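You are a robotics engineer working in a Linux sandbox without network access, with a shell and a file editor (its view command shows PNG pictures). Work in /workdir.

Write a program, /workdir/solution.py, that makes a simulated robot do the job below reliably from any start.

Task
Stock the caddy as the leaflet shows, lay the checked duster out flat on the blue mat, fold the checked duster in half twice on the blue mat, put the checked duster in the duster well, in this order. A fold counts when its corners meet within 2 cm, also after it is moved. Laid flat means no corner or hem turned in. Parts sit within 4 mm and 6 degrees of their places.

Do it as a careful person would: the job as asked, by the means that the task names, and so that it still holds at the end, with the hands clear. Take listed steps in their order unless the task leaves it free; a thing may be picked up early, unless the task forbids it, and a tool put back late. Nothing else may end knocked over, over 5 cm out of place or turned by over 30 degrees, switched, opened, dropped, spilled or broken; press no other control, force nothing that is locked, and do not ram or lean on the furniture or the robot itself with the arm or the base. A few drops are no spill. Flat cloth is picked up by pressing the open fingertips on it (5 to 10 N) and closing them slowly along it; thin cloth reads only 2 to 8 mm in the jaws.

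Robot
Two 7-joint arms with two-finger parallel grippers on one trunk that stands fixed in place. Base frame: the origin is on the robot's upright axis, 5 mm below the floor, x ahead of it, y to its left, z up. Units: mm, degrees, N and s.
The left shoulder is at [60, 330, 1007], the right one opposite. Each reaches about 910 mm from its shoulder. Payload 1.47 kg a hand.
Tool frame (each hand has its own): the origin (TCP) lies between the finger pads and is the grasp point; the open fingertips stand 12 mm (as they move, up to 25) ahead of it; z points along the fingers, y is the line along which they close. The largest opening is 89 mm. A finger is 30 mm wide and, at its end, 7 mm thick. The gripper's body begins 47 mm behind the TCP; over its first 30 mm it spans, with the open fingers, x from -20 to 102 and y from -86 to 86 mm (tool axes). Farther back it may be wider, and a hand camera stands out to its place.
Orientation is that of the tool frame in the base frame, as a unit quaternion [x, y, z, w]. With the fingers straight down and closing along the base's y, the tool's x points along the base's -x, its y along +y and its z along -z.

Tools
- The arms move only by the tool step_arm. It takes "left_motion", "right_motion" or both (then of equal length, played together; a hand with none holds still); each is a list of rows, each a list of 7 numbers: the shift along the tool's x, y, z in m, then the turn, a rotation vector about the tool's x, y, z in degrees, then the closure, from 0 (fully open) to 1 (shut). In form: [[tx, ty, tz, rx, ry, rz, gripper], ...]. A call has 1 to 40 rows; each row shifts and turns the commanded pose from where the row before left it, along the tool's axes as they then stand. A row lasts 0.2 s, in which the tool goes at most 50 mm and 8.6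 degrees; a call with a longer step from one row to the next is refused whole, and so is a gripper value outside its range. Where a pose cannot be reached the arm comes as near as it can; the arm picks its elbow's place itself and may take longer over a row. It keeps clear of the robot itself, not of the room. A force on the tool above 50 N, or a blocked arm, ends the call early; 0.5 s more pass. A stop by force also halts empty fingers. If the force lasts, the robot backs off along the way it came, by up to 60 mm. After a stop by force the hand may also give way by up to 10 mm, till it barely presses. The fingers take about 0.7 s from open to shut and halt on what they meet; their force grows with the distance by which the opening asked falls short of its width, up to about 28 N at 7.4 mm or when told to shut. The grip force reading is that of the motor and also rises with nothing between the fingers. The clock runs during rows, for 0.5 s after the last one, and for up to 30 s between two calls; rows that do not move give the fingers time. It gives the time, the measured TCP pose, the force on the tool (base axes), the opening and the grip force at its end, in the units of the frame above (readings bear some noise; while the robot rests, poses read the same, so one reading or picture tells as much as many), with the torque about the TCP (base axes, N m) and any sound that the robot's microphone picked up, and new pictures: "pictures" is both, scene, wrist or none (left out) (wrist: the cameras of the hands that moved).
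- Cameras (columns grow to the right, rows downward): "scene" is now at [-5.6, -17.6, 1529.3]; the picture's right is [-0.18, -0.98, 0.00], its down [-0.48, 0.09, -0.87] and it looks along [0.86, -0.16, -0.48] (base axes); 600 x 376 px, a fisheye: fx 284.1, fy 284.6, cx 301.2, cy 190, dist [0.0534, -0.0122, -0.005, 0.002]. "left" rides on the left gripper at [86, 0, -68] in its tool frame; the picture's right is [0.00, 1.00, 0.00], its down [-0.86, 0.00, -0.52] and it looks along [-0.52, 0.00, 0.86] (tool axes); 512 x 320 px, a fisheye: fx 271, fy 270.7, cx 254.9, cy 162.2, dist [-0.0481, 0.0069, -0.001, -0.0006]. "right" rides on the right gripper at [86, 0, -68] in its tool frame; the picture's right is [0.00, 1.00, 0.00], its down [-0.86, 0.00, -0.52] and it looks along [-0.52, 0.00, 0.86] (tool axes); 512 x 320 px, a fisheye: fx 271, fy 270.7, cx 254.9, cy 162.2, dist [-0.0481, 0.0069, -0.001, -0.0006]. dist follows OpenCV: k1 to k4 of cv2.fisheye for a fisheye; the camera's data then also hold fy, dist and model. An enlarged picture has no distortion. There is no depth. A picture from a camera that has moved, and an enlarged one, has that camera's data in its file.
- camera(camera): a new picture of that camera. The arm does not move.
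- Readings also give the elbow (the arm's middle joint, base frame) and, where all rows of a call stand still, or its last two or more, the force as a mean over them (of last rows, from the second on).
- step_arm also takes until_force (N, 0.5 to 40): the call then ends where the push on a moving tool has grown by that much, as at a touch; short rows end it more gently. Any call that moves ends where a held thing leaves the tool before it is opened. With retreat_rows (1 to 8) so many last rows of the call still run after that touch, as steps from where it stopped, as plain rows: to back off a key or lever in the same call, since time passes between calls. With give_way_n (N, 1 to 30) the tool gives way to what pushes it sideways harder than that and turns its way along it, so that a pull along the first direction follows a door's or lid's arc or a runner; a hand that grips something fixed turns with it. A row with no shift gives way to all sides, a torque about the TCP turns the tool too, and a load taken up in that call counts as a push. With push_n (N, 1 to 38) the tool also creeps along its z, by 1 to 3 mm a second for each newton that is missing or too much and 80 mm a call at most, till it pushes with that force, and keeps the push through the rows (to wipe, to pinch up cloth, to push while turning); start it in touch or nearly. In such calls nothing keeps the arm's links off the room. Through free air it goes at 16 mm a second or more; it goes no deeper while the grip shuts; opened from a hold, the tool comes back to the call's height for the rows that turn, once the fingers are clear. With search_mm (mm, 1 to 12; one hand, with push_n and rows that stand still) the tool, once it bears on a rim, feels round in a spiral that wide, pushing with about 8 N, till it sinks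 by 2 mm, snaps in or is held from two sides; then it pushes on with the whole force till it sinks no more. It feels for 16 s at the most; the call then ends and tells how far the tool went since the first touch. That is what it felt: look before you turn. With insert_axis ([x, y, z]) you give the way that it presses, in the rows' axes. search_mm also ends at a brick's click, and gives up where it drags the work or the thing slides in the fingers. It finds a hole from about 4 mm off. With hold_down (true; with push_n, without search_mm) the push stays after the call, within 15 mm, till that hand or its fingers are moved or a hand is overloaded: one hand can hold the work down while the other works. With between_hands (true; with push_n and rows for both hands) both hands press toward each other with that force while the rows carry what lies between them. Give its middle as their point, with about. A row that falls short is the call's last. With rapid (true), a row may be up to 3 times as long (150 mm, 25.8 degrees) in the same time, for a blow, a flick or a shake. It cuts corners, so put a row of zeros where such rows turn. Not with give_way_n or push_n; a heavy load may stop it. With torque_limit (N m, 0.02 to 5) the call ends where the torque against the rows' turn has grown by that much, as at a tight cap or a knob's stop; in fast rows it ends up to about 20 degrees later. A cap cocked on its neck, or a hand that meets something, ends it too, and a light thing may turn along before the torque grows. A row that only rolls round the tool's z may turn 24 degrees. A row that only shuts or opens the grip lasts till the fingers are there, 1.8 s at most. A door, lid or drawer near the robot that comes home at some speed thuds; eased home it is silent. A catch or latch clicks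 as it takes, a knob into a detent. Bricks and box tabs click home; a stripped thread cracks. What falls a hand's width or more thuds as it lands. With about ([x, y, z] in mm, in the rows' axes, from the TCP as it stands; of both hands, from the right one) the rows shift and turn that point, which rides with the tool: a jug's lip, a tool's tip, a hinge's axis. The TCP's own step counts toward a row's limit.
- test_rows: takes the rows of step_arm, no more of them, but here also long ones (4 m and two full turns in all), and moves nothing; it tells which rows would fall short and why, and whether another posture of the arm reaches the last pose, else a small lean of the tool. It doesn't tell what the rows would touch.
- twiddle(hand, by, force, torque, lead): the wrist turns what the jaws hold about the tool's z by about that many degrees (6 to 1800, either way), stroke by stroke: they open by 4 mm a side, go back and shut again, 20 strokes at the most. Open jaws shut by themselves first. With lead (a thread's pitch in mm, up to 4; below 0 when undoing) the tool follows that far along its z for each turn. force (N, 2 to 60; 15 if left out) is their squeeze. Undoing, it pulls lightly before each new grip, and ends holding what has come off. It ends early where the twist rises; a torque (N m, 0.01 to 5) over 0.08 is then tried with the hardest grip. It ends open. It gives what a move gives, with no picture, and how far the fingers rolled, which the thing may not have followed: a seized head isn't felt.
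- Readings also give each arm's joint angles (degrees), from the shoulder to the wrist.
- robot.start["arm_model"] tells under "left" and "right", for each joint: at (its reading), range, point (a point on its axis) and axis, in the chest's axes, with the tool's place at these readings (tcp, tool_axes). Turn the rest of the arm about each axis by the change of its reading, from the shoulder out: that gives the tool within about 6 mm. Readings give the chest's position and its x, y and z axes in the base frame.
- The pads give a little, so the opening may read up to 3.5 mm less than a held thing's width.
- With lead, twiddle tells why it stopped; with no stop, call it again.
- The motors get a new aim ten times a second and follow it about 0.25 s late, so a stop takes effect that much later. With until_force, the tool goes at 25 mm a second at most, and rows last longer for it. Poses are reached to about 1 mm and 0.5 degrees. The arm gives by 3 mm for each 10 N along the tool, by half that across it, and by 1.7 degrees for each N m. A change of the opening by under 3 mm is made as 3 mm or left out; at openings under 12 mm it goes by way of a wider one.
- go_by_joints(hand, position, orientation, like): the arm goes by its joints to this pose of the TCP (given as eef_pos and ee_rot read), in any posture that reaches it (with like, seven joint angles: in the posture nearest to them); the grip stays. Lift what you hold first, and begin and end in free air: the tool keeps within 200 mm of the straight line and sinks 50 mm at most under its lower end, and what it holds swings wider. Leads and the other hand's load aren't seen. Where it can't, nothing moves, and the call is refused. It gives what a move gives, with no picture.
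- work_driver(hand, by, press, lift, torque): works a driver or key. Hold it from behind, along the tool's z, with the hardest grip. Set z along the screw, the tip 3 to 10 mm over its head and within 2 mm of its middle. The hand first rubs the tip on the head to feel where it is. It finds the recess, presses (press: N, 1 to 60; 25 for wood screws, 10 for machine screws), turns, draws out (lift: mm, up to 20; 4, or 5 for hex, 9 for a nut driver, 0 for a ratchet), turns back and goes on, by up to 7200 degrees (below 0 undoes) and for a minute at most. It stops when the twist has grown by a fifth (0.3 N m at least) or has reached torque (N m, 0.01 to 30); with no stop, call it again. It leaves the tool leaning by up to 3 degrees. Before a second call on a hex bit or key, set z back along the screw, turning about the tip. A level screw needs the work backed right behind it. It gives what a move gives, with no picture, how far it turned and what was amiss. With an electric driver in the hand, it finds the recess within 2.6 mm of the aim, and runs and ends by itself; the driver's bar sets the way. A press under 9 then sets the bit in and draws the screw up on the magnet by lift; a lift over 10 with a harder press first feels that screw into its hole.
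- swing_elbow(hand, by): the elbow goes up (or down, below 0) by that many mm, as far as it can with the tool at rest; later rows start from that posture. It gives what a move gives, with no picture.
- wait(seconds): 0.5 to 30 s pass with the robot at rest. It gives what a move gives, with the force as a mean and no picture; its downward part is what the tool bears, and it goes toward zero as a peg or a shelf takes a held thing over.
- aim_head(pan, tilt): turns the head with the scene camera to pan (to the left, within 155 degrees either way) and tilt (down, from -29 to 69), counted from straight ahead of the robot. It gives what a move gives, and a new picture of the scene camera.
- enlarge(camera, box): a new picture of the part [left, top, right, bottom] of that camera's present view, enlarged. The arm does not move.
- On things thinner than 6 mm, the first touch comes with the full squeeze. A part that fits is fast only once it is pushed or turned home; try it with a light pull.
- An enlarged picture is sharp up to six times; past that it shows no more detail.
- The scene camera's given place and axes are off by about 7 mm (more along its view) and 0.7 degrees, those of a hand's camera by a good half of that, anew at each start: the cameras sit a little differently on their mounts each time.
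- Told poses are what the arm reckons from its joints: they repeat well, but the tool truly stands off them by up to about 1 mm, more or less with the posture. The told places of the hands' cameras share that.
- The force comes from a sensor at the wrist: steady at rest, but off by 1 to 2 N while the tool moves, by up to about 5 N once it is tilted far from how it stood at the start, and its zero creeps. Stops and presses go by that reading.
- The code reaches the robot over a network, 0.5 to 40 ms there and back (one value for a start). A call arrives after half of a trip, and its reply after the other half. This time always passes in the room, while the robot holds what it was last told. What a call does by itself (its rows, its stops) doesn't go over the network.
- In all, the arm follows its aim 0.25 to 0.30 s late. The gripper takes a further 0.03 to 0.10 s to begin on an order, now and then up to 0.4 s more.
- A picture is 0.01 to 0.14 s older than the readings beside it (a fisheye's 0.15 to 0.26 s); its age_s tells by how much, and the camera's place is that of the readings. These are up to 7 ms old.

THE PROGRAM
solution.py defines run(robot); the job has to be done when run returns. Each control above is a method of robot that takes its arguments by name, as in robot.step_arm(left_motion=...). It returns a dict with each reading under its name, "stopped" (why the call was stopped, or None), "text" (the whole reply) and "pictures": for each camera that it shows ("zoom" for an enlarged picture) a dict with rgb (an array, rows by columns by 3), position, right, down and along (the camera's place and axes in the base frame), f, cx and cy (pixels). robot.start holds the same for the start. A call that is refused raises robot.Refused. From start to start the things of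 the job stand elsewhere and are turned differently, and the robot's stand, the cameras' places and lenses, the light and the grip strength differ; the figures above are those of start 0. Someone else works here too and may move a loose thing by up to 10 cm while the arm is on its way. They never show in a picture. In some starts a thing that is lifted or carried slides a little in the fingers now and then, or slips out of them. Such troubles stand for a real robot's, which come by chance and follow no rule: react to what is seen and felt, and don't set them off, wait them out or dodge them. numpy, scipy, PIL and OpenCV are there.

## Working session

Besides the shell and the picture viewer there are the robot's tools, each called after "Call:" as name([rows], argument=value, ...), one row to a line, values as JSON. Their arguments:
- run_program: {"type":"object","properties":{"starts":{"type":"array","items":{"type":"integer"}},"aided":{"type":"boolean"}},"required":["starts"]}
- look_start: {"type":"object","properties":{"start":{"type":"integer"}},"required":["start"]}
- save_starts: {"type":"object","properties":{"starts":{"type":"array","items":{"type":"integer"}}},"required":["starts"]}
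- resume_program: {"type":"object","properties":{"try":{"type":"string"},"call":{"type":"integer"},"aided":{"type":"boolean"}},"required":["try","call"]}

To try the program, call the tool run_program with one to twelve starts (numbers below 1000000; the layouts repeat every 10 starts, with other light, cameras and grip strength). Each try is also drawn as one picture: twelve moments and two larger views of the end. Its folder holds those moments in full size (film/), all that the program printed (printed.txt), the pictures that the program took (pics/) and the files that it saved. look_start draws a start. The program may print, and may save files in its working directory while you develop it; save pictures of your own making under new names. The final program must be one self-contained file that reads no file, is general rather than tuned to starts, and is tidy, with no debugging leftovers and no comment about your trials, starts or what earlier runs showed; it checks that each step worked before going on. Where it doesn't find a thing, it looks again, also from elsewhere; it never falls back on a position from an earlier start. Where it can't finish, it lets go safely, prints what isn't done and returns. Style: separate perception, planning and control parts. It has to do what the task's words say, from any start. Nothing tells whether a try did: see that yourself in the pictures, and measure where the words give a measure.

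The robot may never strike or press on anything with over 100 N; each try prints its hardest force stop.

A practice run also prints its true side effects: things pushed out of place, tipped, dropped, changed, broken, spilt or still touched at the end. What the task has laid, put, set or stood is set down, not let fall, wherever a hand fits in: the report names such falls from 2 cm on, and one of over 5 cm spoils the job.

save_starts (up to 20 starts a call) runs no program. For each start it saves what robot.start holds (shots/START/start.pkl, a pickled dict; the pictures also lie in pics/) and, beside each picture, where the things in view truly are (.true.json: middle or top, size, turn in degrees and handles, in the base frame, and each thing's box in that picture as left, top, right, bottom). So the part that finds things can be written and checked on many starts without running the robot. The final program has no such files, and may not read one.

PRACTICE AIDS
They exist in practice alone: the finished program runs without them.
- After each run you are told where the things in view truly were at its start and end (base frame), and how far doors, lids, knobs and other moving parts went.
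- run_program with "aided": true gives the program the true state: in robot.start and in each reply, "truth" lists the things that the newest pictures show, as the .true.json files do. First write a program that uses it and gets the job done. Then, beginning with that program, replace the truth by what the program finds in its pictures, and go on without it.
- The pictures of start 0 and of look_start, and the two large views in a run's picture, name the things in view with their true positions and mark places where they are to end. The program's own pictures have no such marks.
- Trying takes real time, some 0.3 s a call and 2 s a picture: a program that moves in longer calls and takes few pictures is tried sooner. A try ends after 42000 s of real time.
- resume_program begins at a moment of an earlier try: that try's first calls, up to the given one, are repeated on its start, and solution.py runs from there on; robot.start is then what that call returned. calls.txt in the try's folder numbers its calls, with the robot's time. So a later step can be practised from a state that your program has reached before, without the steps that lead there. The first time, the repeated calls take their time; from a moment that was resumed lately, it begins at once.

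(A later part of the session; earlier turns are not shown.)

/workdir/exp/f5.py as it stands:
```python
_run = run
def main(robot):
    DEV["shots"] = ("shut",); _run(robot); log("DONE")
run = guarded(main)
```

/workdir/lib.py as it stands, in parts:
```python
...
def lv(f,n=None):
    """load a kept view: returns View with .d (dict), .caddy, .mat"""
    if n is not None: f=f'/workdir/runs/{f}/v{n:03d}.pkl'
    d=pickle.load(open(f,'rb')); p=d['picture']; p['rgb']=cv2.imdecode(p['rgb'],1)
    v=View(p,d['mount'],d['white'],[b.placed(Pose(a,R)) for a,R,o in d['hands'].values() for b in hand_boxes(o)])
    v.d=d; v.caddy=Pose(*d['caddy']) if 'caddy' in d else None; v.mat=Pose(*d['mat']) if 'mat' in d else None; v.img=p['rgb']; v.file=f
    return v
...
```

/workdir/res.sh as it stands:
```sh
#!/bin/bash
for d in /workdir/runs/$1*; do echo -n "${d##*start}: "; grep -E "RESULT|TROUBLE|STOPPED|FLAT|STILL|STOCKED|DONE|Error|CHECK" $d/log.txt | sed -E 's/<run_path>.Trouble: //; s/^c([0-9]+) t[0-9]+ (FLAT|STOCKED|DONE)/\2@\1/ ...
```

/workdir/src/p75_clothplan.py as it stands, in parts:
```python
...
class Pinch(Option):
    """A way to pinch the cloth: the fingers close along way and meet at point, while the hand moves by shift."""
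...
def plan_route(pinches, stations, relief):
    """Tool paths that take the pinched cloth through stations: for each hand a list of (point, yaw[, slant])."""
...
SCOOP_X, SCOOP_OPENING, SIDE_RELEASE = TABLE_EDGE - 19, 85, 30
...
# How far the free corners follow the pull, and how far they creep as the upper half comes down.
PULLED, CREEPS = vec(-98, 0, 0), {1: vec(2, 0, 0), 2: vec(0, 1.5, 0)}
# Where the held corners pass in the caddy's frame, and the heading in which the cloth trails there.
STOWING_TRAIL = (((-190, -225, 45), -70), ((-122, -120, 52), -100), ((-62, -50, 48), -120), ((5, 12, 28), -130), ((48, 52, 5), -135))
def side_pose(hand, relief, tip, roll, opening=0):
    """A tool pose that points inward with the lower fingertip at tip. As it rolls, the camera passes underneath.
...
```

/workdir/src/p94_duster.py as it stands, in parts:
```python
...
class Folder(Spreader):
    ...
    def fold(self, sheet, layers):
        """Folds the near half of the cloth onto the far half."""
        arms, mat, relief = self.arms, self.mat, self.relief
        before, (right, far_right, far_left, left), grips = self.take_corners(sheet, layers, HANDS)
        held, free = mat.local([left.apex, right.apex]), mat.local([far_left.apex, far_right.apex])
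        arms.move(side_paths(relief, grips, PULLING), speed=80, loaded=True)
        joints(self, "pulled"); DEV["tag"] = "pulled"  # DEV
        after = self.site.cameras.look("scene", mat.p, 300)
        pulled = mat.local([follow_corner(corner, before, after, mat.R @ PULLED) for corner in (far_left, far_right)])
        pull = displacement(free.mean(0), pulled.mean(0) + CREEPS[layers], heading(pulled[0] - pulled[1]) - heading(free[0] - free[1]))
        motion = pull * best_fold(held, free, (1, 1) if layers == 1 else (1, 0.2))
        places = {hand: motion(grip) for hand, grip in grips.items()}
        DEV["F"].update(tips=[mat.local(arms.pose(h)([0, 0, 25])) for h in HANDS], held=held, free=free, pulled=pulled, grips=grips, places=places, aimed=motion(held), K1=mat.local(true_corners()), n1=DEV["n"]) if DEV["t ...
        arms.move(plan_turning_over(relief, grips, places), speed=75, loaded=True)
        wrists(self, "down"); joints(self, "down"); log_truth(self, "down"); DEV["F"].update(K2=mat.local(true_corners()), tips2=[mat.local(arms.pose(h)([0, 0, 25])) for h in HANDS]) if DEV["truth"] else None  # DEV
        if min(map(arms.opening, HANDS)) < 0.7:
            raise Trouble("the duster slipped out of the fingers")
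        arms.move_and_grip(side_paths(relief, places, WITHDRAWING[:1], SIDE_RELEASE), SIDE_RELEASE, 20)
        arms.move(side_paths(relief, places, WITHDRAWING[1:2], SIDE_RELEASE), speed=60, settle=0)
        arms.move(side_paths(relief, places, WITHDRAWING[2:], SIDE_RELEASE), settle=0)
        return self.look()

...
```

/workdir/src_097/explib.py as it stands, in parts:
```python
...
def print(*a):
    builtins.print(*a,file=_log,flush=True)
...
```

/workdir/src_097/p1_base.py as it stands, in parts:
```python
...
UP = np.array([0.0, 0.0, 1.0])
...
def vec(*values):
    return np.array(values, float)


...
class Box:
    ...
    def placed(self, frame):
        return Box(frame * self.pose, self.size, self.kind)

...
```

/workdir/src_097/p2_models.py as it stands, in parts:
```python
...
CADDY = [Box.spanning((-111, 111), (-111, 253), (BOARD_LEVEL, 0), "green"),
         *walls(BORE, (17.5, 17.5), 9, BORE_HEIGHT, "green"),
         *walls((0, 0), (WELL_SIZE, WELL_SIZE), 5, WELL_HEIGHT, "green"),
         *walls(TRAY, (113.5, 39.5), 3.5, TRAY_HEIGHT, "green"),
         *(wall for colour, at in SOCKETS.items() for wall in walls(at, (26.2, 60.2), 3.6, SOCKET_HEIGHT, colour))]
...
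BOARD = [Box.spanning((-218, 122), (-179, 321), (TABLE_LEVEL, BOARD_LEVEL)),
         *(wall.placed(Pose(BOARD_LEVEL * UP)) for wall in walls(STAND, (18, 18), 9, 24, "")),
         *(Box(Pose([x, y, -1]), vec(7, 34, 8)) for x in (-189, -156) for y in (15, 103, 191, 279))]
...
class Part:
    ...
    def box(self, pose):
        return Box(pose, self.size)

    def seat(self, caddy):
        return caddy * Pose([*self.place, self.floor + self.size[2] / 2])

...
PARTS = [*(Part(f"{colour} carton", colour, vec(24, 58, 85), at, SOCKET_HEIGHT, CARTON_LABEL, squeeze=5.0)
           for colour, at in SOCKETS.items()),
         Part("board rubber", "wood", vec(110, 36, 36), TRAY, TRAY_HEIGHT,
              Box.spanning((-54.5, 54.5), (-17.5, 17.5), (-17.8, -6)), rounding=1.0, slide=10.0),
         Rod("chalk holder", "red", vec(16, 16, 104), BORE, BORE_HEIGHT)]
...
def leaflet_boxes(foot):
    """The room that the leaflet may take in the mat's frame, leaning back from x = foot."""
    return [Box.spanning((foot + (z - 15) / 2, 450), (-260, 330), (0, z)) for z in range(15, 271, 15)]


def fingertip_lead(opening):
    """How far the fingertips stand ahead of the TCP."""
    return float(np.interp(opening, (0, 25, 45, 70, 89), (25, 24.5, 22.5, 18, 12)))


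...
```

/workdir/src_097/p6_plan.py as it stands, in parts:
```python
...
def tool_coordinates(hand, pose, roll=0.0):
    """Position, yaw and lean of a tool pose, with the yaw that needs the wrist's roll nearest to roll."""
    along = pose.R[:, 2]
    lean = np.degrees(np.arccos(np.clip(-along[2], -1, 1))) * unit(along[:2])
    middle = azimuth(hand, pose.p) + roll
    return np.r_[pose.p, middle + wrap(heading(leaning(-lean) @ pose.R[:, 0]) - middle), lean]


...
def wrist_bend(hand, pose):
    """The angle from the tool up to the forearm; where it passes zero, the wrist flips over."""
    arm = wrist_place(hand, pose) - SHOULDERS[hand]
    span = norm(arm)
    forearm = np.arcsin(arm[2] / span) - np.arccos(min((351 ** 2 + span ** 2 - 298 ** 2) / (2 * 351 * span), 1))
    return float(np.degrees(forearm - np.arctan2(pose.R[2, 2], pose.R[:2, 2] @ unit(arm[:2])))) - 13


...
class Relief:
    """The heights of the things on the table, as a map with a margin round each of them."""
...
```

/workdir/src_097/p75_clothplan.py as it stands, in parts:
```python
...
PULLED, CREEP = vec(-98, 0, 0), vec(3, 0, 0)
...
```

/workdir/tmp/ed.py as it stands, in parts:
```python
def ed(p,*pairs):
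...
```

```bash
cd /workdir; cat lib.py | head -30; ls runs | tail -20; grep -E "RESULT|CHECK|slid" runs/103*/log.txt | cut -c1-150; tail -3 runs/103*/calls.txt; head -3 runs/103*/calls.txt; cat src/p8_control.py
```

```text
import glob,pickle,time,sys
for _f in sorted(glob.glob('/workdir/src/p[0-9]*.py'))+['/workdir/src/dev.py']: exec(compile(open(_f).read(),_f,'exec'))
from mont import mont
DEV['echo']=True
np.set_printoptions(precision=2,suppress=True,linewidth=170)
def load(s): return pickle.load(open(f'/workdir/runs/008_start{s}/views.pkl','rb'))
def tr(S,n): return [t for t in S['truth'] if t['name']==n]
def lv(f,n=None):
    """load a kept view: returns View with .d (dict), .caddy, .mat"""
    if n is not None: f=f'/workdir/runs/{f}/v{n:03d}.pkl'
    d=pickle.load(open(f,'rb')); p=d['picture']; p['rgb']=cv2.imdecode(p['rgb'],1)
    v=View(p,d['mount'],d['white'],[b.placed(Pose(a,R)) for a,R,o in d['hands'].values() for b in hand_boxes(o)])
    v.d=d; v.caddy=Pose(*d['caddy']) if 'caddy' in d else None; v.mat=Pose(*d['mat']) if 'mat' in d else None; v.img=p['rgb']; v.file=f
    return v
def draw_rims(v,frame,rims,img=None,col=(255,0,255)):
    img=v.img.copy() if img is None else img
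    for r in rims:
        for u in v.project(frame(r.points()[0])): cv2.circle(img,(int(u[0]*8),int(u[1]*8)),8,col,-1,cv2.LINE_AA,3)
    return img
def grey(a): return np.dstack([np.clip(a*255,0,255).astype(np.uint8)]*3)
def tf(v,name):
    t=[t for t in v.d['truth'] if t['name']==name]
    return Pose(t[0]['top'],turn_z(t[0]['yaw']+90)) if t else None
def tk(v):
    t=[t for t in v.d['truth'] if t['name']=='checked duster']
    return np.array(t[0]['own_corners']) if t else np.zeros((0,3))
def draw_sil(S,K=(),lines=False,tips=None):
    im=grey(.4+S.lines*8) if lines else np.clip(S.rgb*200/max(1,np.percentile(S.rgb,98)),0,255).astype(np.uint8)
    px=lambda p:tuple(int(round(a)) for a in S.pixels_at(p))
    for t in S.tips() if tips is None else tips:
095_start89
096_start89
097_start101
097_start106
097_start90
097_start91
097_start92
097_start93
097_start94
097_start95
097_start96
097_start97
097_start98
097_start99
098_start94
099_start94
100_start92
101_start92
102_start92
103_start92
c17 t601 slid [[left 0.00 [0.7 0.4 3.3]] [right 0.00 [0.2 0.4 2.9]]]
c48 t668 RESULT F1 17.00 
c61 t701 slid [[right 0.00 [-0.3 -1.   3.6]]]
c65 t707 RESULT TURNED 16.00 
c74 t725 slid [[right 0.00 [ 0.5 -0.1  2.9]]]
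c105 t793 RESULT F2 21.00 
c110 t806 slid [[right 0.00 [0.7 0.  3.2]]]
c124 t830 CHECK 0.60 4 3
c126 t834 RESULT PROBED 22.00 
c135 t852 slid [[right 0.00 [ 0.8 -0.2  3.3]]]
c160 t902 RESULT WELL 23.00 [[126,484,17],[107,476,24],[120,492,24],[127,485,18]] open 0.25 top 35
449 898.0 s step_arm
450 901.5 s step_arm
451 901.5 s enlarge
1 5.6 s step_arm
2 7.2 s go_by_joints
3 8.9 s go_by_joints


# ======================================================================================
# Control: arms and cameras
# ======================================================================================

ROW_TIME, ROWS_PER_CALL, ROW_TURN = 0.2, 40, 8.0


def closure_for(opening):
    return float(np.clip(1 - opening / MAX_OPENING, 0, 1))


def as_path(poses):
    return poses if isinstance(poses, list) else [poses]


class Arms:
    """Moves the hands through tool poses given in the base frame."""

    def __init__(self, robot):
        self.robot, self.state = robot, dict(robot.start)
        self.closure = {hand: 1.0 if self.state[f"{hand}_grip_force"] > 5 else closure_for(self.opening(hand))
                        for hand in HANDS}
        self.aims = {}

    def pose(self, hand):
        return Pose(self.state[f"{hand}_eef_pos"], Rotation.from_quat(self.state[f"{hand}_ee_rot"]).as_matrix())

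    def opening(self, hand):
        return float(self.state[f"{hand}_opening"])

    def force(self, hand):
        return vec(*self.state[f"{hand}_ft_force"])

    def holds(self, hand):
        return self.closure[hand] == 1 and self.opening(hand) > 0.6

    def shape(self, hand):
        return [box.placed(self.pose(hand)) for box in hand_boxes(self.opening(hand))]

    def coordinates(self, hand):
        """Where the next rows begin: under a load that bends the arm, this is its last aim and not its reading."""
        roll = self.state[f"{hand}_joint angles"][6] * (1 if hand == "left" else -1)
        return tool_coordinates(hand, self.aims.pop(hand, self.pose(hand)), roll)

    def play(self, rows, **options):
        """Runs rows for one hand or both; gives the reason if they were stopped."""
        for first in range(0, max(map(len, rows.values())), ROWS_PER_CALL):
            motions = {f"{hand}_motion": np.array(r[first:first + ROWS_PER_CALL], float).tolist()
                       for hand, r in rows.items()}
            self.state.update(self.robot.step_arm(**motions, **options))
            if self.state["stopped"]:
                if "as much as was asked" not in self.state["stopped"]: log("   STOPPED:", self.state["stopped"][:150], [self.force(h) for h in rows])  # DEV
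                return self.state["stopped"]
        return None

    def rows_along(self, paths, speed):
        """Rows that lead the hands through their waypoints in step with each other."""
        knots = {hand: np.array([self.coordinates(hand), *(tool_coordinates(hand, pose) for pose in path)])
                 for hand, path in paths.items()}
        for knot in knots.values():
            for last, this in zip(knot, knot[1:]):
                this[3] -= 360 * np.trunc((this[3] - last[3]) / 305)
        legs = np.array([np.diff(k, axis=0) for k in knots.values()])
        lengths = np.maximum(norm(legs[..., :3]) / (speed * ROW_TIME),
                             (np.abs(legs[..., 3]) + norm(legs[..., 4:])) / ROW_TURN).max(0)
        times = np.r_[0, np.cumsum(lengths + 1e-6)]
        ticks = np.linspace(0, times[-1], int(np.ceil(times[-1])) + 1)
        rows = {}
        for hand, knot in knots.items():
            poses = [tool_pose(c[:3], c[3], c[4:]) for c in np.array([np.interp(ticks, times, k) for k in knot.T]).T]
            steps = [a.inverse() * b for a, b in zip(poses, poses[1:])]
            rows[hand] = [[*s.p / 1000, *Rotation.from_matrix(s.R).as_rotvec(degrees=True), self.closure[hand]]
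                          for s in steps]
        return rows

    def still(self, hand, count):
        return [[0] * 6 + [self.closure[hand]]] * count

    def move(self, paths, speed=230, settle=2, loaded=False):
        """Moves through free air; each hand is given a pose or a list of them, and leans where it must."""
        paths = {hand: [within_reach(hand, pose) for pose in as_path(path)] for hand, path in paths.items()}
        rows = self.rows_along(paths, speed)
        stopped = self.play({hand: r + self.still(hand, settle) for hand, r in rows.items()})
        if stopped:
            raise Trouble(f"a move was {stopped}")
        for hand, path in paths.items():
            miss, twist = norm(self.pose(hand).p - path[-1].p), angle_between(self.pose(hand).R, path[-1].R)
            if miss > 3 + 9 * loaded or twist > 1.5 + loaded: log("   off", hand, tool_coordinates(hand, path[-1]), miss, twist, spare_reach(hand, path[-1]), self.state[f"{hand}_joint angles"], [l for l in self.state["text"].split("\n") if not l.startswith(("left_", "right_", "time", "chest", "head")) and "allow a turn" not in l][:2])  # DEV
            if miss > 25 or twist > 8:
                raise Trouble(f"the {hand} hand fell short of its aim")
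            if loaded:
                self.aims[hand] = path[-1]

    def travel(self, paths, settle=2):
        """Moves hands that are not tied to each other, in an order that keeps the arms apart."""
        paths = {hand: as_path(path) for hand, path in paths.items()}
        for group in moving_order({hand: self.pose(hand) for hand in HANDS}, paths):
            self.move({hand: paths[hand] for hand in group}, settle=settle)

    def park(self, poses):
        """Moves to these poses, high over the table, and there restores a posture that has drifted."""
        for attempt in range(2):
            try:
                self.travel(poses)
            except Trouble:
                if attempt:
                    raise
            for hand, pose in poses.items():
                joints = self.state[f"{hand}_joint angles"]
                if joints[1] < 0 or abs(joints[2]) > 30 or joints[5] < 0:
                    self.swing(hand, pose, PARKED_JOINTS)
            if all(norm(self.pose(hand).p - pose.p) < 25 for hand, pose in poses.items()):
                return

    def swing(self, hand, pose, like):
        """Goes to a pose by way of the joints, into the posture that is nearest to like; tells whether it got there."""
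        before = self.state[f"{hand}_joint angles"]  # DEV
        self.aims.pop(hand, None)
        with contextlib.suppress(self.robot.Refused):
            self.state.update(self.robot.go_by_joints(hand=hand, position=pose.p.tolist(), like=like,
                                                      orientation=Rotation.from_matrix(pose.R).as_quat().tolist()))
        log("   restore", hand, np.round(before), np.round(self.state[f"{hand}_joint angles"]), self.state["stopped"])  # DEV
        return norm(self.pose(hand).p - pose.p) < 25

    def touch(self, hand, path, force, speed=25):
        """Moves slowly toward a pose, or through a list of them, until the hand meets this force; tells whether it did."""
        return bool(self.play(self.rows_along({hand: as_path(path)}, speed), until_force=force))

    def grip(self, openings, rows=1):
        """Sets the openings of the hands, spread over so many rows."""
        ramps = {hand: np.linspace(self.closure[hand], closure_for(width), rows + 1)[1:]
                 for hand, width in openings.items()}
        self.closure.update({hand: ramp[-1] for hand, ramp in ramps.items()})
        return self.play({hand: [[0] * 6 + [c] for c in ramp] for hand, ramp in ramps.items()})

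    def firm_up(self, hands):
        """Shuts the fingers anew where they have halted on something that has since given way."""
        slack = [hand for hand in hands if self.holds(hand) and self.state[f"{hand}_grip_force"] < 9]
        if slack:
            self.play({hand: [[0] * 6 + [closure_for(self.opening(hand) + 3.5)], *self.still(hand, 2)] for hand in slack})
            log("firmed", [(self.opening(h), self.state[f"{h}_grip_force"]) for h in slack])  # DEV

    def move_and_grip(self, paths, opening, speed):
        """Follows short paths while the fingers go evenly to this opening."""
        rows = {hand: np.array(r) for hand, r in self.rows_along(paths, speed).items()}
        for hand, r in rows.items():
            r[:, 6] = np.linspace(self.closure[hand], closure_for(opening), len(r) + 1)[1:]
            self.closure[hand] = closure_for(opening)
        return self.play({hand: [*r, *self.still(hand, 3)] for hand, r in rows.items()})

    def lift(self, hands, height, speed):
        """Raises the hands from where they are, whatever they hold."""
        if hands:
            paths = {hand: [within_reach(hand, self.pose(hand).shifted(height * UP))] for hand in hands}
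            self.play(self.rows_along(paths, speed))

    def play_pressing(self, rows, force):
        """Runs rows while the hands keep pressing down with this force."""
        return self.play(rows, push_n=force, insert_axis=unit(-sum(self.pose(hand).R[2] for hand in rows)).tolist())

    def press(self, hands, force, rows=9):
        """Lets the hands sink the last few mm until they press with this force."""
        self.play_pressing({hand: self.still(hand, rows) for hand in hands}, force)

    def wipe(self, paths, force):
        """Follows level paths with the fingertips pressed down."""
        rows = {hand: self.still(hand, 3) + r + self.still(hand, 2) for hand, r in self.rows_along(paths, 45).items()}
        if self.play_pressing(rows, force):
            raise Trouble("a sliding hand was stopped")

    def press_and_grip(self, shifts, force, opening):
        """Presses the fingertips down and brings them slowly to this opening, while each hand moves by its shift."""
        count, rows = 1 + int(max(abs(self.opening(hand) - opening) for hand in shifts) / 3.5), {}
        for hand, shift in shifts.items():
            step = self.pose(hand).R.T @ shift / count / 1000
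            ramp = np.linspace(self.closure[hand], closure_for(opening), count + 1)[1:]
            rows[hand] = self.still(hand, 4) + [[*step, 0, 0, 0, closure] for closure in ramp]
            self.closure[hand] = ramp[-1]
            rows[hand] += self.still(hand, 2)
        return self.play_pressing(rows, force)


class Cameras:
    """Takes enlarged pictures and keeps what is known of each camera's mounting error and colour cast."""

    def __init__(self, robot, arms):
        self.robot, self.arms = robot, arms
        self.mounts = {name: np.zeros(6) for name in ("scene", *HANDS)}
        self.whites, self.lenses, self.places = {}, {}, {}
        for hand in HANDS:
            picture = robot.start["pictures"].get(hand) or robot.camera(camera=hand)["pictures"][hand]
            self.lenses[hand], self.places[hand] = picture, arms.pose(hand).inverse() * told_pose(picture)

    def aim_head(self, pan, tilt):
        self.lenses["scene"] = self.robot.aim_head(pan=pan, tilt=tilt)["pictures"]["scene"]
        self.places["scene"] = told_pose(self.lenses["scene"])

    def look(self, name, target, radius):
        """An enlarged view of what lies within radius of target."""
        lens = self.lenses[name]
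        local = (self.arms.pose(name) * self.places[name] if name in HANDS else self.places[name]).local(target)
        size = vec(*lens["rgb"].shape[1::-1])
        half = np.clip(lens["f"] * np.arctan2(radius, norm(local)), size[0] / 12, size[1] / 2)
        middle = np.clip(fisheye_pixel(lens, local), half, size - half)
        box = [int(round(v)) for v in (*(middle - half), *(middle + half))]
        picture = self.robot.enlarge(camera=name, box=box)["pictures"]["zoom"]
        view = View(picture, self.mounts[name], screens=[box for hand in HANDS for box in self.arms.shape(hand)])
        view.balance(self.whites.setdefault(name, white_point(view)))
        keep_view(name, picture, view, self)  # DEV
        return view
```

```bash
cd /workdir; cat > tmp/sl.py <<'E'
import sys; sys.path.insert(0,'/workdir')
from lib import *
for run in sorted(glob.glob('runs/097_start9*')):
    f=sorted(glob.glob(run+'/v*.pkl'))[-1]; v=lv(f); caddy,mat=v.caddy,v.mat
    boxes=[b.placed(caddy) for b in CADDY+BOARD]+[p.box(p.seat(caddy)) for p in PARTS]+[b.placed(mat) for b in leaflet_boxes(165)]
    relief=Relief(mat,boxes)
    pose=side_pose('left',relief,vec(SCOOP_X+5,100,35),0)
    out=[]
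    for sl in (25,40,55):
        hold = Pinch("left", pose, 0, pose(fingertip_lead(0) * UP), pose.R[:, 1], 0, np.zeros(3))
        stations = [(caddy(point), caddy.yaw + way + 45, (0, -sl), (1.5, 1)) for point, way in STOWING_TRAIL]
        P=plan_route({"left": hold}, {"left": stations}, relief)['left']
        out.append([ (tool_coordinates('left',p)[3:].round().astype(int).tolist(), round(wrist_bend('left',p))) for p in P[-1:]])
    print(run[-2:],out)
print(tool_coordinates('left',pose), pose.R, P[-1].R)
E
python3 tmp/sl.py; cat src/p90_site.py
```

```text
90 [[([-89, 5, -6], 64)], [([-89, 8, 0], 58)], [([-89, 5, -6], 64)]]


# ======================================================================================
# The job: finding the workplace
# ======================================================================================

WORK_AHEAD = vec(700, 150, 755)


class Site:
    """The robot with its workplace: where the caddy and the mat are, and how the cameras sit."""

    def __init__(self, robot):
        self.arms = Arms(robot)
        self.cameras = Cameras(robot, self.arms)
        self.caddy = self.mat = None
        self.parts = {}

    def obstacles(self, without=None):
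        """The boxes of the caddy, its board and the parts as last seen."""
        return ([box.placed(self.caddy) for box in CADDY + BOARD]
                + [part.box(pose) for part, pose in self.parts.items() if part is not without])

    def relief(self, more=(), without=None, margin=4):
        return Relief(self.mat, [*self.obstacles(without), *more], margin)

    def follow_caddy(self, view):
        """Takes note if the caddy has been shifted."""
        hidden_by = [part.box(pose) for part, pose in self.parts.items()]
        frame, support = fit_model(view, self.caddy, CADDY_RIMS, (5, 3, 2), (10, 10, 0.01, 2), hidden_by)
        log("caddy", frame.p - self.caddy.p, frame.yaw - self.caddy.yaw, support)  # DEV
        if support < 0.5:
            guess = match_model(view, CADDY_MODEL, self.caddy, (290, 400), (0,), range(-30, 31, 2))
            frame, support = fit_model(view, guess, CADDY_RIMS, (8, 5, 3, 2), (30, 30, 0.01, 5), hidden_by)
        if support > 0.5 and norm(frame(CADDY[0].corners()) - self.caddy(CADDY[0].corners())).max() > 1.5:
            self.caddy = frame

    def survey(self):
        self.arms.park(PARKED)
        for pan, tilt in ((8, 48), (25, 44), (-12, 44)):
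            self.cameras.aim_head(pan, tilt)
            view = self.cameras.look("scene", turn_z(pan - 8) @ WORK_AHEAD, 650)
            around, yaws = Pose(WORK_AHEAD), range(-20, 21, 2)
            self.caddy = match_model(view, CADDY_MODEL, around, (400, 800), (0,), yaws)
            self.mat = match_model(view, MAT_MODEL, around.shifted(TABLE_LEVEL * UP), (400, 900), (0,), yaws)
            if self.calibrate_hands() and self.calibrate_head():
                return
        raise Trouble("the caddy and the mat were not found")

    def calibrate_hands(self):
        """The left camera looks at the caddy and the right one at the mat, each from four sides."""
        frames = {"left": self.caddy * Pose([0, 130, 0]), "right": self.mat * Pose([0, 0, 65])}
        views = {hand: [] for hand in HANDS}
        for at, yaw, lean in (((-70, -30, 200), -80, (10, -12)), ((-180, 0, 210), 0, (58, 0)),
                              ((-70, 30, 200), 80, (10, 12)), ((-60, 0, 200), 0, (25, 0))):
            self.arms.move({hand: within_reach(hand, frames[hand] * tool_pose(at, yaw, lean)) for hand in HANDS},
                           settle=3)
            for hand in HANDS:
                views[hand].append(self.cameras.look(hand, frames[hand].p, 300))
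        supports = self.fit_hands(views)
        log("hands", supports, self.cameras.mounts, off_truth(self.caddy, "duster well"), off_truth(self.mat, "blue mat"))  # DEV
        self.arms.park(PARKED)
        return min(supports) > 0.55

    def fit_hands(self, views):
        mounts = self.cameras.mounts
        mounts["left"], self.caddy, first = calibrate(views["left"], CADDY_MODEL, self.caddy, 24)
        level = Pose([*self.mat.p[:2], self.caddy.p[2] + TABLE_LEVEL], self.mat.R)
        mounts["right"], self.mat, second = calibrate(views["right"], MAT_MODEL, level, 0)
        return first, second

    def calibrate_head(self):
        """Finds the head camera's mounting error from the caddy and the mat, whose places are known by now."""
        views = [self.cameras.look("scene", self.caddy([0, 70, 0]), 270), self.cameras.look("scene", self.mat.p, 320)]
        self.cameras.mounts["scene"], support = fit_mount(views, (CADDY_MODEL, MAT_MODEL), (self.caddy, self.mat))
        log("head", support, self.cameras.mounts["scene"])  # DEV
        return support > 0.55Traceback (most recent call last):
  File "/workdir/tmp/sl.py", line 12, in <module>
    P=plan_route({"left": hold}, {"left": stations}, relief)['left']
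      ~~~~~~~~~~^^^^^^^^^^^^^^^^^^^^^^^^^^^^^^^^^^^^^^^^^^^^
  File "/workdir/src/p75_clothplan.py", line 112, in plan_route
    chosen = choose([holding_options(pinch, relief, paths[hand][-1], *station)
                     for (hand, pinch), station in zip(pinches.items(), step)])
  File "/workdir/src/p6_plan.py", line 127, in choose
    raise Trouble("the hands cannot get there")
lib.Trouble: the hands cannot get there
```

```bash
cd /workdir; ./res.sh 097 | cut -c1-330; cat tmp/rl.py; python3 tmp/rl.py 097
```

```text
101: STOCKED@126 FLAT@391 F1=11 T=10 F2=12 R=12 P=14 WELL=6 DONE@562 c564 STILL [] 
106: STOCKED@127 FLAT@346 F1=16 T=15 F2=18 R=18 P=19 WELL=13 DONE@518 c520 STILL [] 
90: STOCKED@145 FLAT@399 F1=12 T=12 F2=9 R=8 P=10 WELL=14 DONE@569 c571 STILL [] 
91: c100 ! the board rubber is not between the fingers STOCKED@137 FLAT@279 F1=12 T=11 F2=11 R=10 P=10 WELL=11 DONE@449 c452 STILL [] FLAT@694 F1=15 T=15 F2=17 R=15 P=13 WELL=21 DONE@864 
92: STOCKED@129 c227 ! the duster has been moved FLAT@291 F1=26 T=26 F2=29 R=29 P=27 WELL=25 DONE@462 c464 STILL [] FLAT@689 F1=13 T=14 F2=19 R=20 P=20 WELL=22 DONE@860 
93: STOCKED@127 c241 ! the duster has been moved FLAT@305 F1=10 T=11 c368 !! the duster's corners could not be taken c562 STOP (right hand): the held thing left the tool; th c562 ! a move was stopped in row 8 (right hand): the hel c572 ! the duster was not found c577 ! the duster was not found c582 ! the duster was not found c58
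94: STOCKED@128 c230 STOP (right hand): the held thing left the tool; th c230 ! a move was stopped in row 19 (right hand): the he c507 ! the duster has been moved c655 !! the duster does not lie flat FLAT@719 F1=21 T=21 c793 ! the duster has been moved F2=30 R=32 P=34 WELL=48 c918 !! the duster does not lie folded in the well c9
95: STOCKED@121 FLAT@362 F1=9 T=9 F2=12 R=12 P=16 WELL=14 DONE@533 c536 STILL [] 
96: STOCKED@124 FLAT@356 F1=7 T=7 F2=12 R=11 P=10 WELL=8 DONE@526 c529 STILL [] 
97: STOCKED@132 c223 ! the duster has been moved FLAT@273 F1=14 T=15 F2=12 R=12 P=14 WELL=16 DONE@444 c447 STILL [] FLAT@714 F1=13 T=13 F2=16 R=15 P=17 WELL=10 DONE@884 
98: c137 STOP (left hand): the held thing left the tool; the c137 ! a move was stopped in row 10 (left hand): the hel STOCKED@174 FLAT@288 F1=14 T=13 F2=15 R=14 P=16 WELL=11 DONE@459 c461 STILL [] FLAT@644 F1=17 T=18 F2=17 R=18 P=16 WELL=18 DONE@814 
99: STOCKED@146 FLAT@318 F1=5 T=4 F2=10 R=9 P=8 WELL=12 DONE@488 c491 STILL [] 
import sys; sys.path.insert(0,'/workdir/tmp')
from sf import *
# u: outward across first crease (F1's +x), v: outward along it.  layers bottom..top after F2: farLow farUp nearUp nearLow
rows=[]
for d in sorted(sum((glob.glob(f'/workdir/runs/{a}*') for a in sys.argv[1].split(',')),[])):
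    R=recs(d)
    for i,r in enumerate(R):
        if r['tag']!='F1': continue
        nxt={}
        for q in R[i+1:]:
            if q['tag'] in('F1','FLAT'): break
            nxt[q['tag']]=q
        if 'F2' not in nxt: continue
        K1=r['F']['K1']; o=np.argsort(K1[:,0]); held,free=o[:2],o[2:]; held=held[np.argsort(-K1[held,1])]; free=free[np.argsort(-K1[free,1])]
        order=[free[1],held[1],held[0],free[0]]
        A=r['K'][order]; a=np.array([(A[1]-A[0])*[1,-1,1],A[2]-A[3]])
        uv=lambda K:K[order][:,[1,0,2]]
        B=uv(nxt['F2']['F']['K0']); b=np.array([B[1]-B[0],(B[2]-B[3])*[1,-1,1]])
        g=lambda C:np.array([C[1]-C[0],C[2]-C[3],(C[2]+C[3]-C[0]-C[1])/2])
        c=g(uv(nxt['F2']['K']))
        p=g(nxt['PROBED']['K'][order]*[-1,1,1]) if 'PROBED' in nxt else c*np.nan
        if 'WELL' in nxt:
            W=nxt['WELL']; q=W['seen']; w=(W['K'][order])@turn_z(heading(W['K'].mean(0)-q.mean(0))-45); w=g(w[:,[1,0,2]]); dw=norm(W['K'][:,None]-W['K']).max()
        else: w=c*np.nan; dw=np.nan
        rows.append((a,b-a,c[:2]-b,c[2:],p-c,w-p,w))
        if len(sys.argv)<3: print(d[-3:],'F1',f(a[:,:2]),'|turn',f((b-a)[:,:2]),'|fold',f((c[:2]-b)[:,:2]),'|aim',f(c[2:]),'|stow',f(np.nan_to_num(w-p)),'|end',f(np.nan_to_num(w)),np.round(dw))
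for k,n in enumerate(('F1','turn','fold','aim','turn2','stow','end')): X=np.array([r[k] for r in rows]); print(n,np.nanmedian(X,0).round(1).tolist(),'+-',np.nanstd(X,0).round(1).tolist())
101 F1 -1,11 -2,-8 |turn 1,-1 1,-1 |fold 0,-1 7,1 |aim -2,2,2 |stow 0,-5,0 -4,10,-3 4,-5,2 |end 0,5,0 2,1,-2 3,-1,3 6.0
106 F1 -9,13 4,-4 |turn 1,0 0,-3 |fold -1,0 3,0 |aim -2,5,0 |stow 2,-2,2 -8,12,-2 1,-4,2 |end -6,10,-1 -4,6,-1 0,3,1 13.0
t90 F1 1,0 11,-4 |turn 0,-1 -1,1 |fold -1,1 -3,0 |aim -1,5,2 |stow 2,-3,-3 -2,4,-1 4,-8,2 |end 2,-4,-1 3,11,-6 3,-5,4 14.0
t91 F1 -1,-6 5,11 |turn 1,-1 -1,-1 |fold 0,0 2,-7 |aim 0,6,2 |stow -2,2,0 -1,5,0 3,-9,1 |end -1,-4,1 3,8,-3 4,-4,3 11.0
t91 F1 -1,-14 -1,2 |turn 1,-1 -1,0 |fold 2,1 4,-4 |aim -3,5,7 |stow 3,2,-2 1,10,1 1,-12,4 |end 6,-10,-4 1,13,-1 0,-8,8 21.0
t92 F1 -6,0 24,8 |turn -1,0 -1,0 |fold 0,-4 3,2 |aim -10,9,6 |stow 0,-4,0 -3,3,1 1,-6,2 |end -8,-9,2 23,11,0 -7,3,7 25.0
t92 F1 -10,7 5,-5 |turn 0,2 1,0 |fold 0,2 1,-1 |aim 5,-3,3 |stow -2,-4,3 5,10,-5 0,-6,1 |end -12,8,0 18,7,-11 4,-11,8 22.0
t94 F1 3,-10 -5,11 |turn 0,-1 1,-2 |fold 0,8 -8,16 |aim 11,-9,5 |stow -2,1,3 5,9,9 9,-10,-4 |end 0,-2,4 -16,35,8 23,-18,0 48.0
t94 F1 -5,-4 15,-10 |turn 0,0 1,1 |fold -2,-1 -2,2 |aim -26,11,-2 |stow 0,0,0 0,0,0 0,0,0 |end 0,0,0 0,0,0 0,0,0 nan
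t94 F1 7,6 -6,-8 |turn 0,-1 0,-1 |fold -10,9 10,2 |aim -9,6,6 |stow -1,1,0 -2,6,-4 4,-5,0 |end -8,11,8 -5,-3,0 -12,-2,9 23.0
t95 F1 -7,5 -5,3 |turn 0,-1 -1,0 |fold 0,0 1,-1 |aim 5,-1,2 |stow 2,-3,1 -6,-9,1 5,2,-2 |end -5,3,1 -3,5,0 8,-2,0 14.0
t96 F1 3,-5 3,6 |turn 0,0 0,0 |fold -2,0 3,-3 |aim -6,5,4 |stow -2,3,0 0,4,0 1,-5,1 |end 1,-2,1 3,6,-3 -2,0,4 8.0
t97 F1 6,-9 -2,-1 |turn 0,-1 1,3 |fold 2,4 1,-6 |aim 4,-4,4 |stow 1,-2,0 -3,5,2 -1,-3,-1 |end 9,-5,4 -2,2,-4 5,-6,5 16.0
t97 F1 -2,10 -4,-4 |turn 1,-1 1,0 |fold 1,1 7,-4 |aim 0,7,2 |stow 5,-6,1 -4,8,-2 4,-8,0 |end 4,4,3 0,1,-2 6,0,4 10.0
t98 F1 -6,10 -4,5 |turn 0,0 0,2 |fold 3,0 7,-7 |aim -2,6,6 |stow 2,-2,1 0,6,0 2,-4,0 |end -1,9,3 1,5,-5 1,3,5 11.0
t98 F1 -3,11 5,16 |turn 0,0 -1,1 |fold 1,1 5,-4 |aim -4,2,8 |stow 3,-5,0 -2,0,-3 3,-7,0 |end 2,7,3 5,13,-9 1,-5,7 18.0
t99 F1 -3,-2 -2,-4 |turn 2,-1 2,0 |fold 2,-1 7,-4 |aim 1,1,1 |stow 2,-4,-2 -4,8,-3 3,-7,0 |end 4,-6,-1 1,1,-2 6,-5,0 12.0
F1 [[-1.7, 0.0, 2.0], [-1.2, -0.9, 2.0]] +- [[4.8, 8.2, 6.0], [7.9, 7.5, 3.0]]
turn [[0.0, -0.9, 0.0], [-0.0, -0.0, 1.0]] +- [[0.7, 0.8, 0.6], [1.0, 1.4, 2.7]]
fold [[0.0, 0.0, 0.0], [3.4, -0.9, -2.0]] +- [[2.8, 3.1, 4.3], [4.3, 5.2, 5.3]]
aim [[-1.8, 4.9, 3.0]] +- [[7.6, 4.9, 2.5]]
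turn2 [[0.0, 0.9, 0.0], [-2.0, 0.8, -2.0], [1.4, 0.6, -0.5]] +- [[1.5, 1.4, 1.3], [3.8, 3.8, 2.7], [2.5, 2.2, 1.7]]
stow [[1.5, -2.5, 0.0], [-2.2, 6.1, -0.5], [2.8, -6.3, 0.8]] +- [[2.0, 2.7, 1.6], [3.4, 4.9, 3.2], [2.4, 3.2, 1.9]]
end [[0.3, 0.3, 1.0], [0.9, 5.7, -2.0], [3.1, -3.1, 4.2]] +- [[5.5, 6.8, 2.7], [8.4, 8.4, 4.1], [7.2, 5.3, 2.8]]
```

```bash
cd /workdir; grep -n "CREEP" src_097/*.py | cut -c1-220; cat src/p5_cloth.py
```

```text
src_097/p75_clothplan.py:185:PULLED, CREEP = vec(-98, 0, 0), vec(3, 0, 0)
src_097/p94_duster.py:383:        pull = displacement(free.mean(0), pulled.mean(0) + CREEP, heading(pulled[0] - pulled[1]) - heading(free[0] - free[1]))


# ======================================================================================
# Perception: the duster
# ======================================================================================

@dataclass
class Tip:
    """A pointed place of the duster's outline, and the direction into the cloth.

    bluntness is how much is missing of a square point, and lopsidedness how far the cloth behind it lies to its
    left. trueness is how well the checks there suit a corner.
    """
    p: np.ndarray
    inward: np.ndarray
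    bluntness: float = 0.0
    lopsidedness: float = 0.0
    trueness: float = 1.0

    @property
    def apex(self):
        """Where the very corner is to be expected, which a curled tip does not show."""
        return self.p + 0.7 * self.lopsidedness * np.cross(UP, self.inward) - np.clip(self.bluntness / 5, 0, 2.5) * self.inward


class Silhouette:
    """The duster as a view shows it on a level plane, drawn with one pixel per mm.

    It is looked for within half (x, y) of the frame's origin, where nothing else has so much warmth of colour.
    What has less than least_light of its brightness is the floor. Of several patches the largest counts, or else
    the one that is nearest to near.
    """

    def __init__(self, view, frame, half, least_warmth=0.25, least_light=0.0, near=None):
        self.view, self.frame, self.half = view, frame, np.asarray(half, float)
        self.rgb = view.plan(view.rgb, frame.shifted(2 * UP), self.half, 1.0)
        red, green, blue = cv2.split(cv2.GaussianBlur(self.rgb, (0, 0), 0.9))
        warmth = (red - blue - 3) / (red + blue + 1)
        warm = (warmth > least_warmth) & (red > 0.8 * green)
        warm &= red >= least_light * np.percentile(red[warm], 95) if warm.any() else False
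        warm = cv2.morphologyEx(warm.astype(np.uint8), cv2.MORPH_OPEN, np.ones((3, 3), np.uint8))
        warm = cv2.morphologyEx(warm, cv2.MORPH_CLOSE, cv2.getStructuringElement(cv2.MORPH_ELLIPSE, (9, 9)))
        contours = cv2.findContours(warm, cv2.RETR_EXTERNAL, cv2.CHAIN_APPROX_NONE)[0]
        merit = cv2.contourArea if near is None else lambda c: cv2.pointPolygonTest(c, self.pixels_at(near).tolist(), True)
        contour = max((c for c in contours if cv2.contourArea(c) > 80), key=merit, default=np.zeros((1, 1, 2), np.int32))
        self.share = cv2.contourArea(contour) / DUSTER_SIZE ** 2
        self.mask = cv2.drawContours(np.zeros_like(warm), [contour], -1, 1, -1)
        self.warmth = float(np.median(warmth[self.mask > 0]))
        self.outline = self.points_at(even_loop(contour[:, 0].astype(float)))
        self.middle = self.outline.mean(0)
        self.weave = weave_directions(green / (red + 1), self.mask)
        self.checks = red_lines(green / (red + 1), self.mask)

    def points_at(self, pixels):
        return self.frame(np.insert(pixels[..., ::-1] - self.half, 2, 0, axis=-1))

    def pixels_at(self, points):
        return (self.frame.local(points)[..., :2] + self.half)[..., ::-1]

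    def tip_at(self, index):
        ahead, behind = (self.outline[(index + s * np.arange(20, 45)) % len(self.outline)].mean(0) for s in (1, -1))
        point = self.outline[index]
        return Tip(point, unit(np.cross(UP, unit(ahead - point) - unit(behind - point))),
                   trueness=self.corner_likeness(point, heading(ahead - point), heading(behind - point)))

    def corner_likeness(self, point, first, second):
        """How well the red lines match those of a corner whose hems leave point with about these headings."""
        grid = np.array(list(itertools.product(np.arange(5, 76, 2.5), repeat=2)))
        weights = np.exp(-norm(grid / 78) ** 2)
        weights /= weights.sum()

        def standardised(values):
            values = values - (values @ weights)[..., None]
            return values / np.sqrt(values ** 2 @ weights + 1e-4)[..., None]

        ideal = standardised(np.exp(-(wrap(grid - CHECK_MARGIN, CHECK_PITCH) / 5.6) ** 2).max(1))
        grids = grid + np.array(list(itertools.product(range(-8, 9, 4), repeat=2)))[:, None]
        hems = [[toward(first + a), toward(second + b)] for a, b in itertools.product((-10, 0, 10), repeat=2)]
        seen = sample(self.checks, self.pixels_at(point + grids @ np.array(hems)[:, None]))
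        return float((standardised(seen) * ideal @ weights).max())

    def tips(self, arm=22):
        """The places where the outline turns outward by more than 30 degrees."""
        ahead, behind = (unit(np.roll(self.outline, -k, 0) - self.outline) for k in (arm, -arm))
        bend = np.degrees(np.arctan2(np.cross(-behind, ahead)[:, 2], np.sum(-behind * ahead, -1)))
        peaks = np.flatnonzero((bend > 30) & (bend == ndimage.maximum_filter1d(bend, 2 * arm, mode="wrap")))
        return [self.tip_at(index) for index in peaks]

    def extreme(self, way):
        return self.tip_at((self.outline @ way).argmax())

    def inner_points(self):
        """Points well within the outline, the innermost first."""
        depths = cv2.distanceTransform(self.mask, cv2.DIST_L2, 3)[::12, ::12]
        return self.points_at(12.0 * np.argwhere(depths > 12)[np.argsort(-depths[depths > 12]), ::-1])

    def refind(self, tip, reach):
        """The tip as this view shows it: the outline's outermost point near there, or None."""
        offset = self.outline - tip.p
        outward = -offset @ tip.inward - 0.3 * np.abs(offset @ np.cross(UP, tip.inward))
        best = np.where(norm(offset) < reach + 5, outward, -np.inf).argmax()
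        if norm(offset[best]) >= reach:
            return None
        depths, asides = np.arange(5, 50, 2.0), np.arange(-90, 91)
        across = self.outline[best] + depths[:, None, None] * tip.inward + np.outer(asides, np.cross(UP, tip.inward))
        cloth = sample(self.mask.astype(np.float32), self.pixels_at(across))
        widths = cloth.sum(1) + 1e-6
        return Tip(self.outline[best], tip.inward, float(np.median((widths / 2 - depths)[depths >= 25])),
                   float(np.mean((cloth @ asides / widths)[depths < 20])))

    def corners(self):
        """The corners of the four-sided figure that fits the outline: near right, far right, far left, near left."""
        points = self.frame.local(self.outline)[:, :2].astype(np.float32)
        quad = cv2.boxPoints(cv2.minAreaRect(points))
        quad = quad[::-1] if cv2.contourArea(quad, oriented=True) < 0 else quad
        for _ in range(3):
            lines = [fit_side(points, a, b) for a, b in zip(quad, np.roll(quad, -1, 0))]
            crossings = np.cross(np.roll(lines, 1, 0), lines)
            if np.abs(crossings[:, 2]).min() > 0.5:
                quad = crossings[:, :2] / crossings[:, 2:]
        quad = self.frame(np.insert(np.roll(quad, -quad.sum(1).argmin(), 0), 2, 0, axis=1))
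        return [Tip(q, unit(unit(a - q) + unit(b - q))) for q, a, b in zip(quad, np.roll(quad, 1, 0), np.roll(quad, -1, 0))]

    def quad(self):
        return np.array([corner.p for corner in self.corners])

    def sides(self):
        """The lengths of the right, far, left and near side."""
        return norm(np.roll(self.quad(), -1, 0) - self.quad())

    def skew(self):
        """How far the near and the far side are turned against the frame."""
        return heading([-1, -1, 1, 1] @ self.quad()) - 90 - self.frame.yaw

    def gaps(self, points):
        """How far points lie from the outline."""
        return norm(np.asarray(points)[:, None] - self.outline[::2]).min(1)

    def raggedness(self):
        """The greatest distance from the sides of the four-sided figure to the outline."""
        quad = self.quad()
        return float(self.gaps(np.linspace(quad, np.roll(quad, -1, 0), 30)[3:-3].reshape(-1, 3)).max())

    def lies_open(self):
        """A hem that is turned in shortens two sides, or leaves a bay in the outline."""
        return self.share > 0.95 and self.sides().min() > DUSTER_SIZE - 12 and self.raggedness() < 12

    def has_layers(self, layers):
        """Whether the outline is that of the duster, neatly laid in so many layers."""
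        return 0.9 < self.share * layers < 1.24 and self.raggedness() < 28

    def hem_likeness(self, a, b):
        """How well the stretch between two tips passes for a whole hem: from corner to corner along the checks."""
        length, line = norm(b.p - a.p), np.linspace(a.p, b.p, 60)
        inward = unit(np.cross(UP, b.p - a.p))
        inward *= np.sign(inward @ (self.middle - a.p))
        weave = sample(self.weave, self.pixels_at(line[:, None] + np.arange(8, 50, 2)[:, None] * inward)).reshape(-1, 2)
        aligned = weave.sum(0) @ toward(4 * (heading(b.p - a.p) - self.frame.yaw))[:2] / (norm(weave).sum() + 1e-9)
        depths = (self.outline - a.p) @ inward
        jutting = np.ptp(self.outline[depths < 60] @ unit(b.p - a.p)) - length - depths.min()
        return (2 * (a.trueness + b.trueness) + 1.2 * aligned - jutting / 70
                + min(length, DUSTER_SIZE) / 150 - max(length - DUSTER_SIZE - 15, 0) / 16)


def even_loop(pixels):
    """A closed contour, smoothed and spaced by one pixel; it runs anticlockwise as seen from above."""
    smooth = ndimage.gaussian_filter1d(pixels, 1.5, axis=0, mode="wrap")
    if cv2.contourArea(smooth.astype(np.float32), oriented=True) > 0:
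        smooth = smooth[::-1]
    closed = np.vstack([smooth, smooth[:1]])
    along = np.r_[0, np.cumsum(norm(np.diff(closed, axis=0)))]
    return np.stack([np.interp(np.arange(max(along[-1], 1)), along, values) for values in closed.T], -1)


def fit_side(points, a, b):
    """The line (in homogeneous form) through the points along the middle of the stretch from a to b."""
    way = unit(b - a)
    along, across = (points - a) @ way / max(norm(b - a), 1), (points - a) @ [-way[1], way[0]]
    near = points[(np.abs(along - 0.5) < 0.36) & (np.abs(across) < 45)]
    dx, dy, x, y = cv2.fitLine(near, cv2.DIST_HUBER, 0, 0.01, 0.01).ravel() if len(near) > 10 else (*way, *a)
    return vec(-dy, dx, x * dy - y * dx)


def weave_directions(greenness, mask):
    """For each pixel a vector at four times the heading of the red lines there, as long as they are strong."""
    slope = ndimage.gaussian_filter(greenness, 1.5, order=(1, 0)) + 1j * ndimage.gaussian_filter(greenness, 1.5, order=(0, 1))
    fourfold = slope ** 4 / (np.abs(slope) ** 2 + 1e-12) * cv2.erode(mask, np.ones((11, 11), np.uint8))
    return np.dstack([fourfold.real, fourfold.imag]).astype(np.float32)


def red_lines(greenness, mask):
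    """For each pixel of the cloth how red it is, from 0 on the yellow ground to 1 on the lines."""
    inside = cv2.erode(mask, np.ones((5, 5), np.uint8)) > 0
    red, yellow = np.percentile(greenness[inside] if inside.any() else greenness, [4, 60])
    redness = np.clip((yellow - greenness) / (yellow - red + 1e-6), 0, 1) * inside
    return cv2.GaussianBlur(redness.astype(np.float32), (0, 0), 2.5)


def cloth_pattern(view, frame, half):
    """The duster's shape and checks round the origin of frame, whatever the light."""
    red, green, blue = cv2.split(cv2.GaussianBlur(view.plan(view.rgb, frame.shifted(2 * UP), (half, half), 1.0), (0, 0), 1.2))
    return np.dstack([np.clip((red - blue) / (red + blue + 1), 0, 0.4), 2 * np.clip(1 - green / (red + 1), 0, 0.4)])


def follow_corner(corner, before, after, shift, reach=30):
    """Where a corner has got to between two views, having moved by about shift."""
    frame = Pose(corner.p + 14 * corner.inward)
    likeness = cv2.matchTemplate(cloth_pattern(after, frame.shifted(shift), 26 + reach), cloth_pattern(before, frame, 26),
                                 cv2.TM_CCOEFF_NORMED)
    log("follow", likeness.max())  # DEV
    if likeness.max() < 0.85:
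        raise Trouble("a corner of the duster was lost from sight")
    return corner.apex + shift + [*np.subtract(np.unravel_index(likeness.argmax(), likeness.shape), reach), 0]


def leaflet_foot(view, mat):
    """How far back (x in its frame) the mat is free of the leaflet."""
    white = view.plan(view.likeness("white"), mat, MAT_SIZE / 2 - [0, 6], 1.0) > 0.5
    covered = ndimage.binary_opening(white, np.ones((5, 15))).any(1)
    return min([x for x in np.flatnonzero(covered) - MAT_SIZE[0] / 2 if x > 120], default=MAT_SIZE[0] / 2)
```

```bash
cd /workdir; cat tmp/ed.py; python3 - <<'E'
import sys; sys.path.insert(0,'tmp')
from ed import ed
ed('p75_clothplan.py','PULLED, CREEPS = vec(-98, 0, 0), {1: vec(2, 0, 0), 2: vec(0, 1.5, 0)}','PULLED, CREEP = vec(-98, 0, 0), vec(2.5, 0, 0)')
ed('p94_duster.py','CREEPS[layers]','CREEP')
E
./build.sh exp/f5.py
```

```text
def ed(p,*pairs):
    p='/workdir/src/'+p; s=open(p).read()
    for a,b in zip(pairs[::2],pairs[1::2]):
        if isinstance(a,tuple):
            i=s.index(a[0]); j=s.index(a[1],i); s=s[:i]+b+s[j:]
        else:
            assert s.count(a)==1,(s.count(a),a); s=s.replace(a,b)
    open(p,'w').write(s)
2775 solution.py
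```

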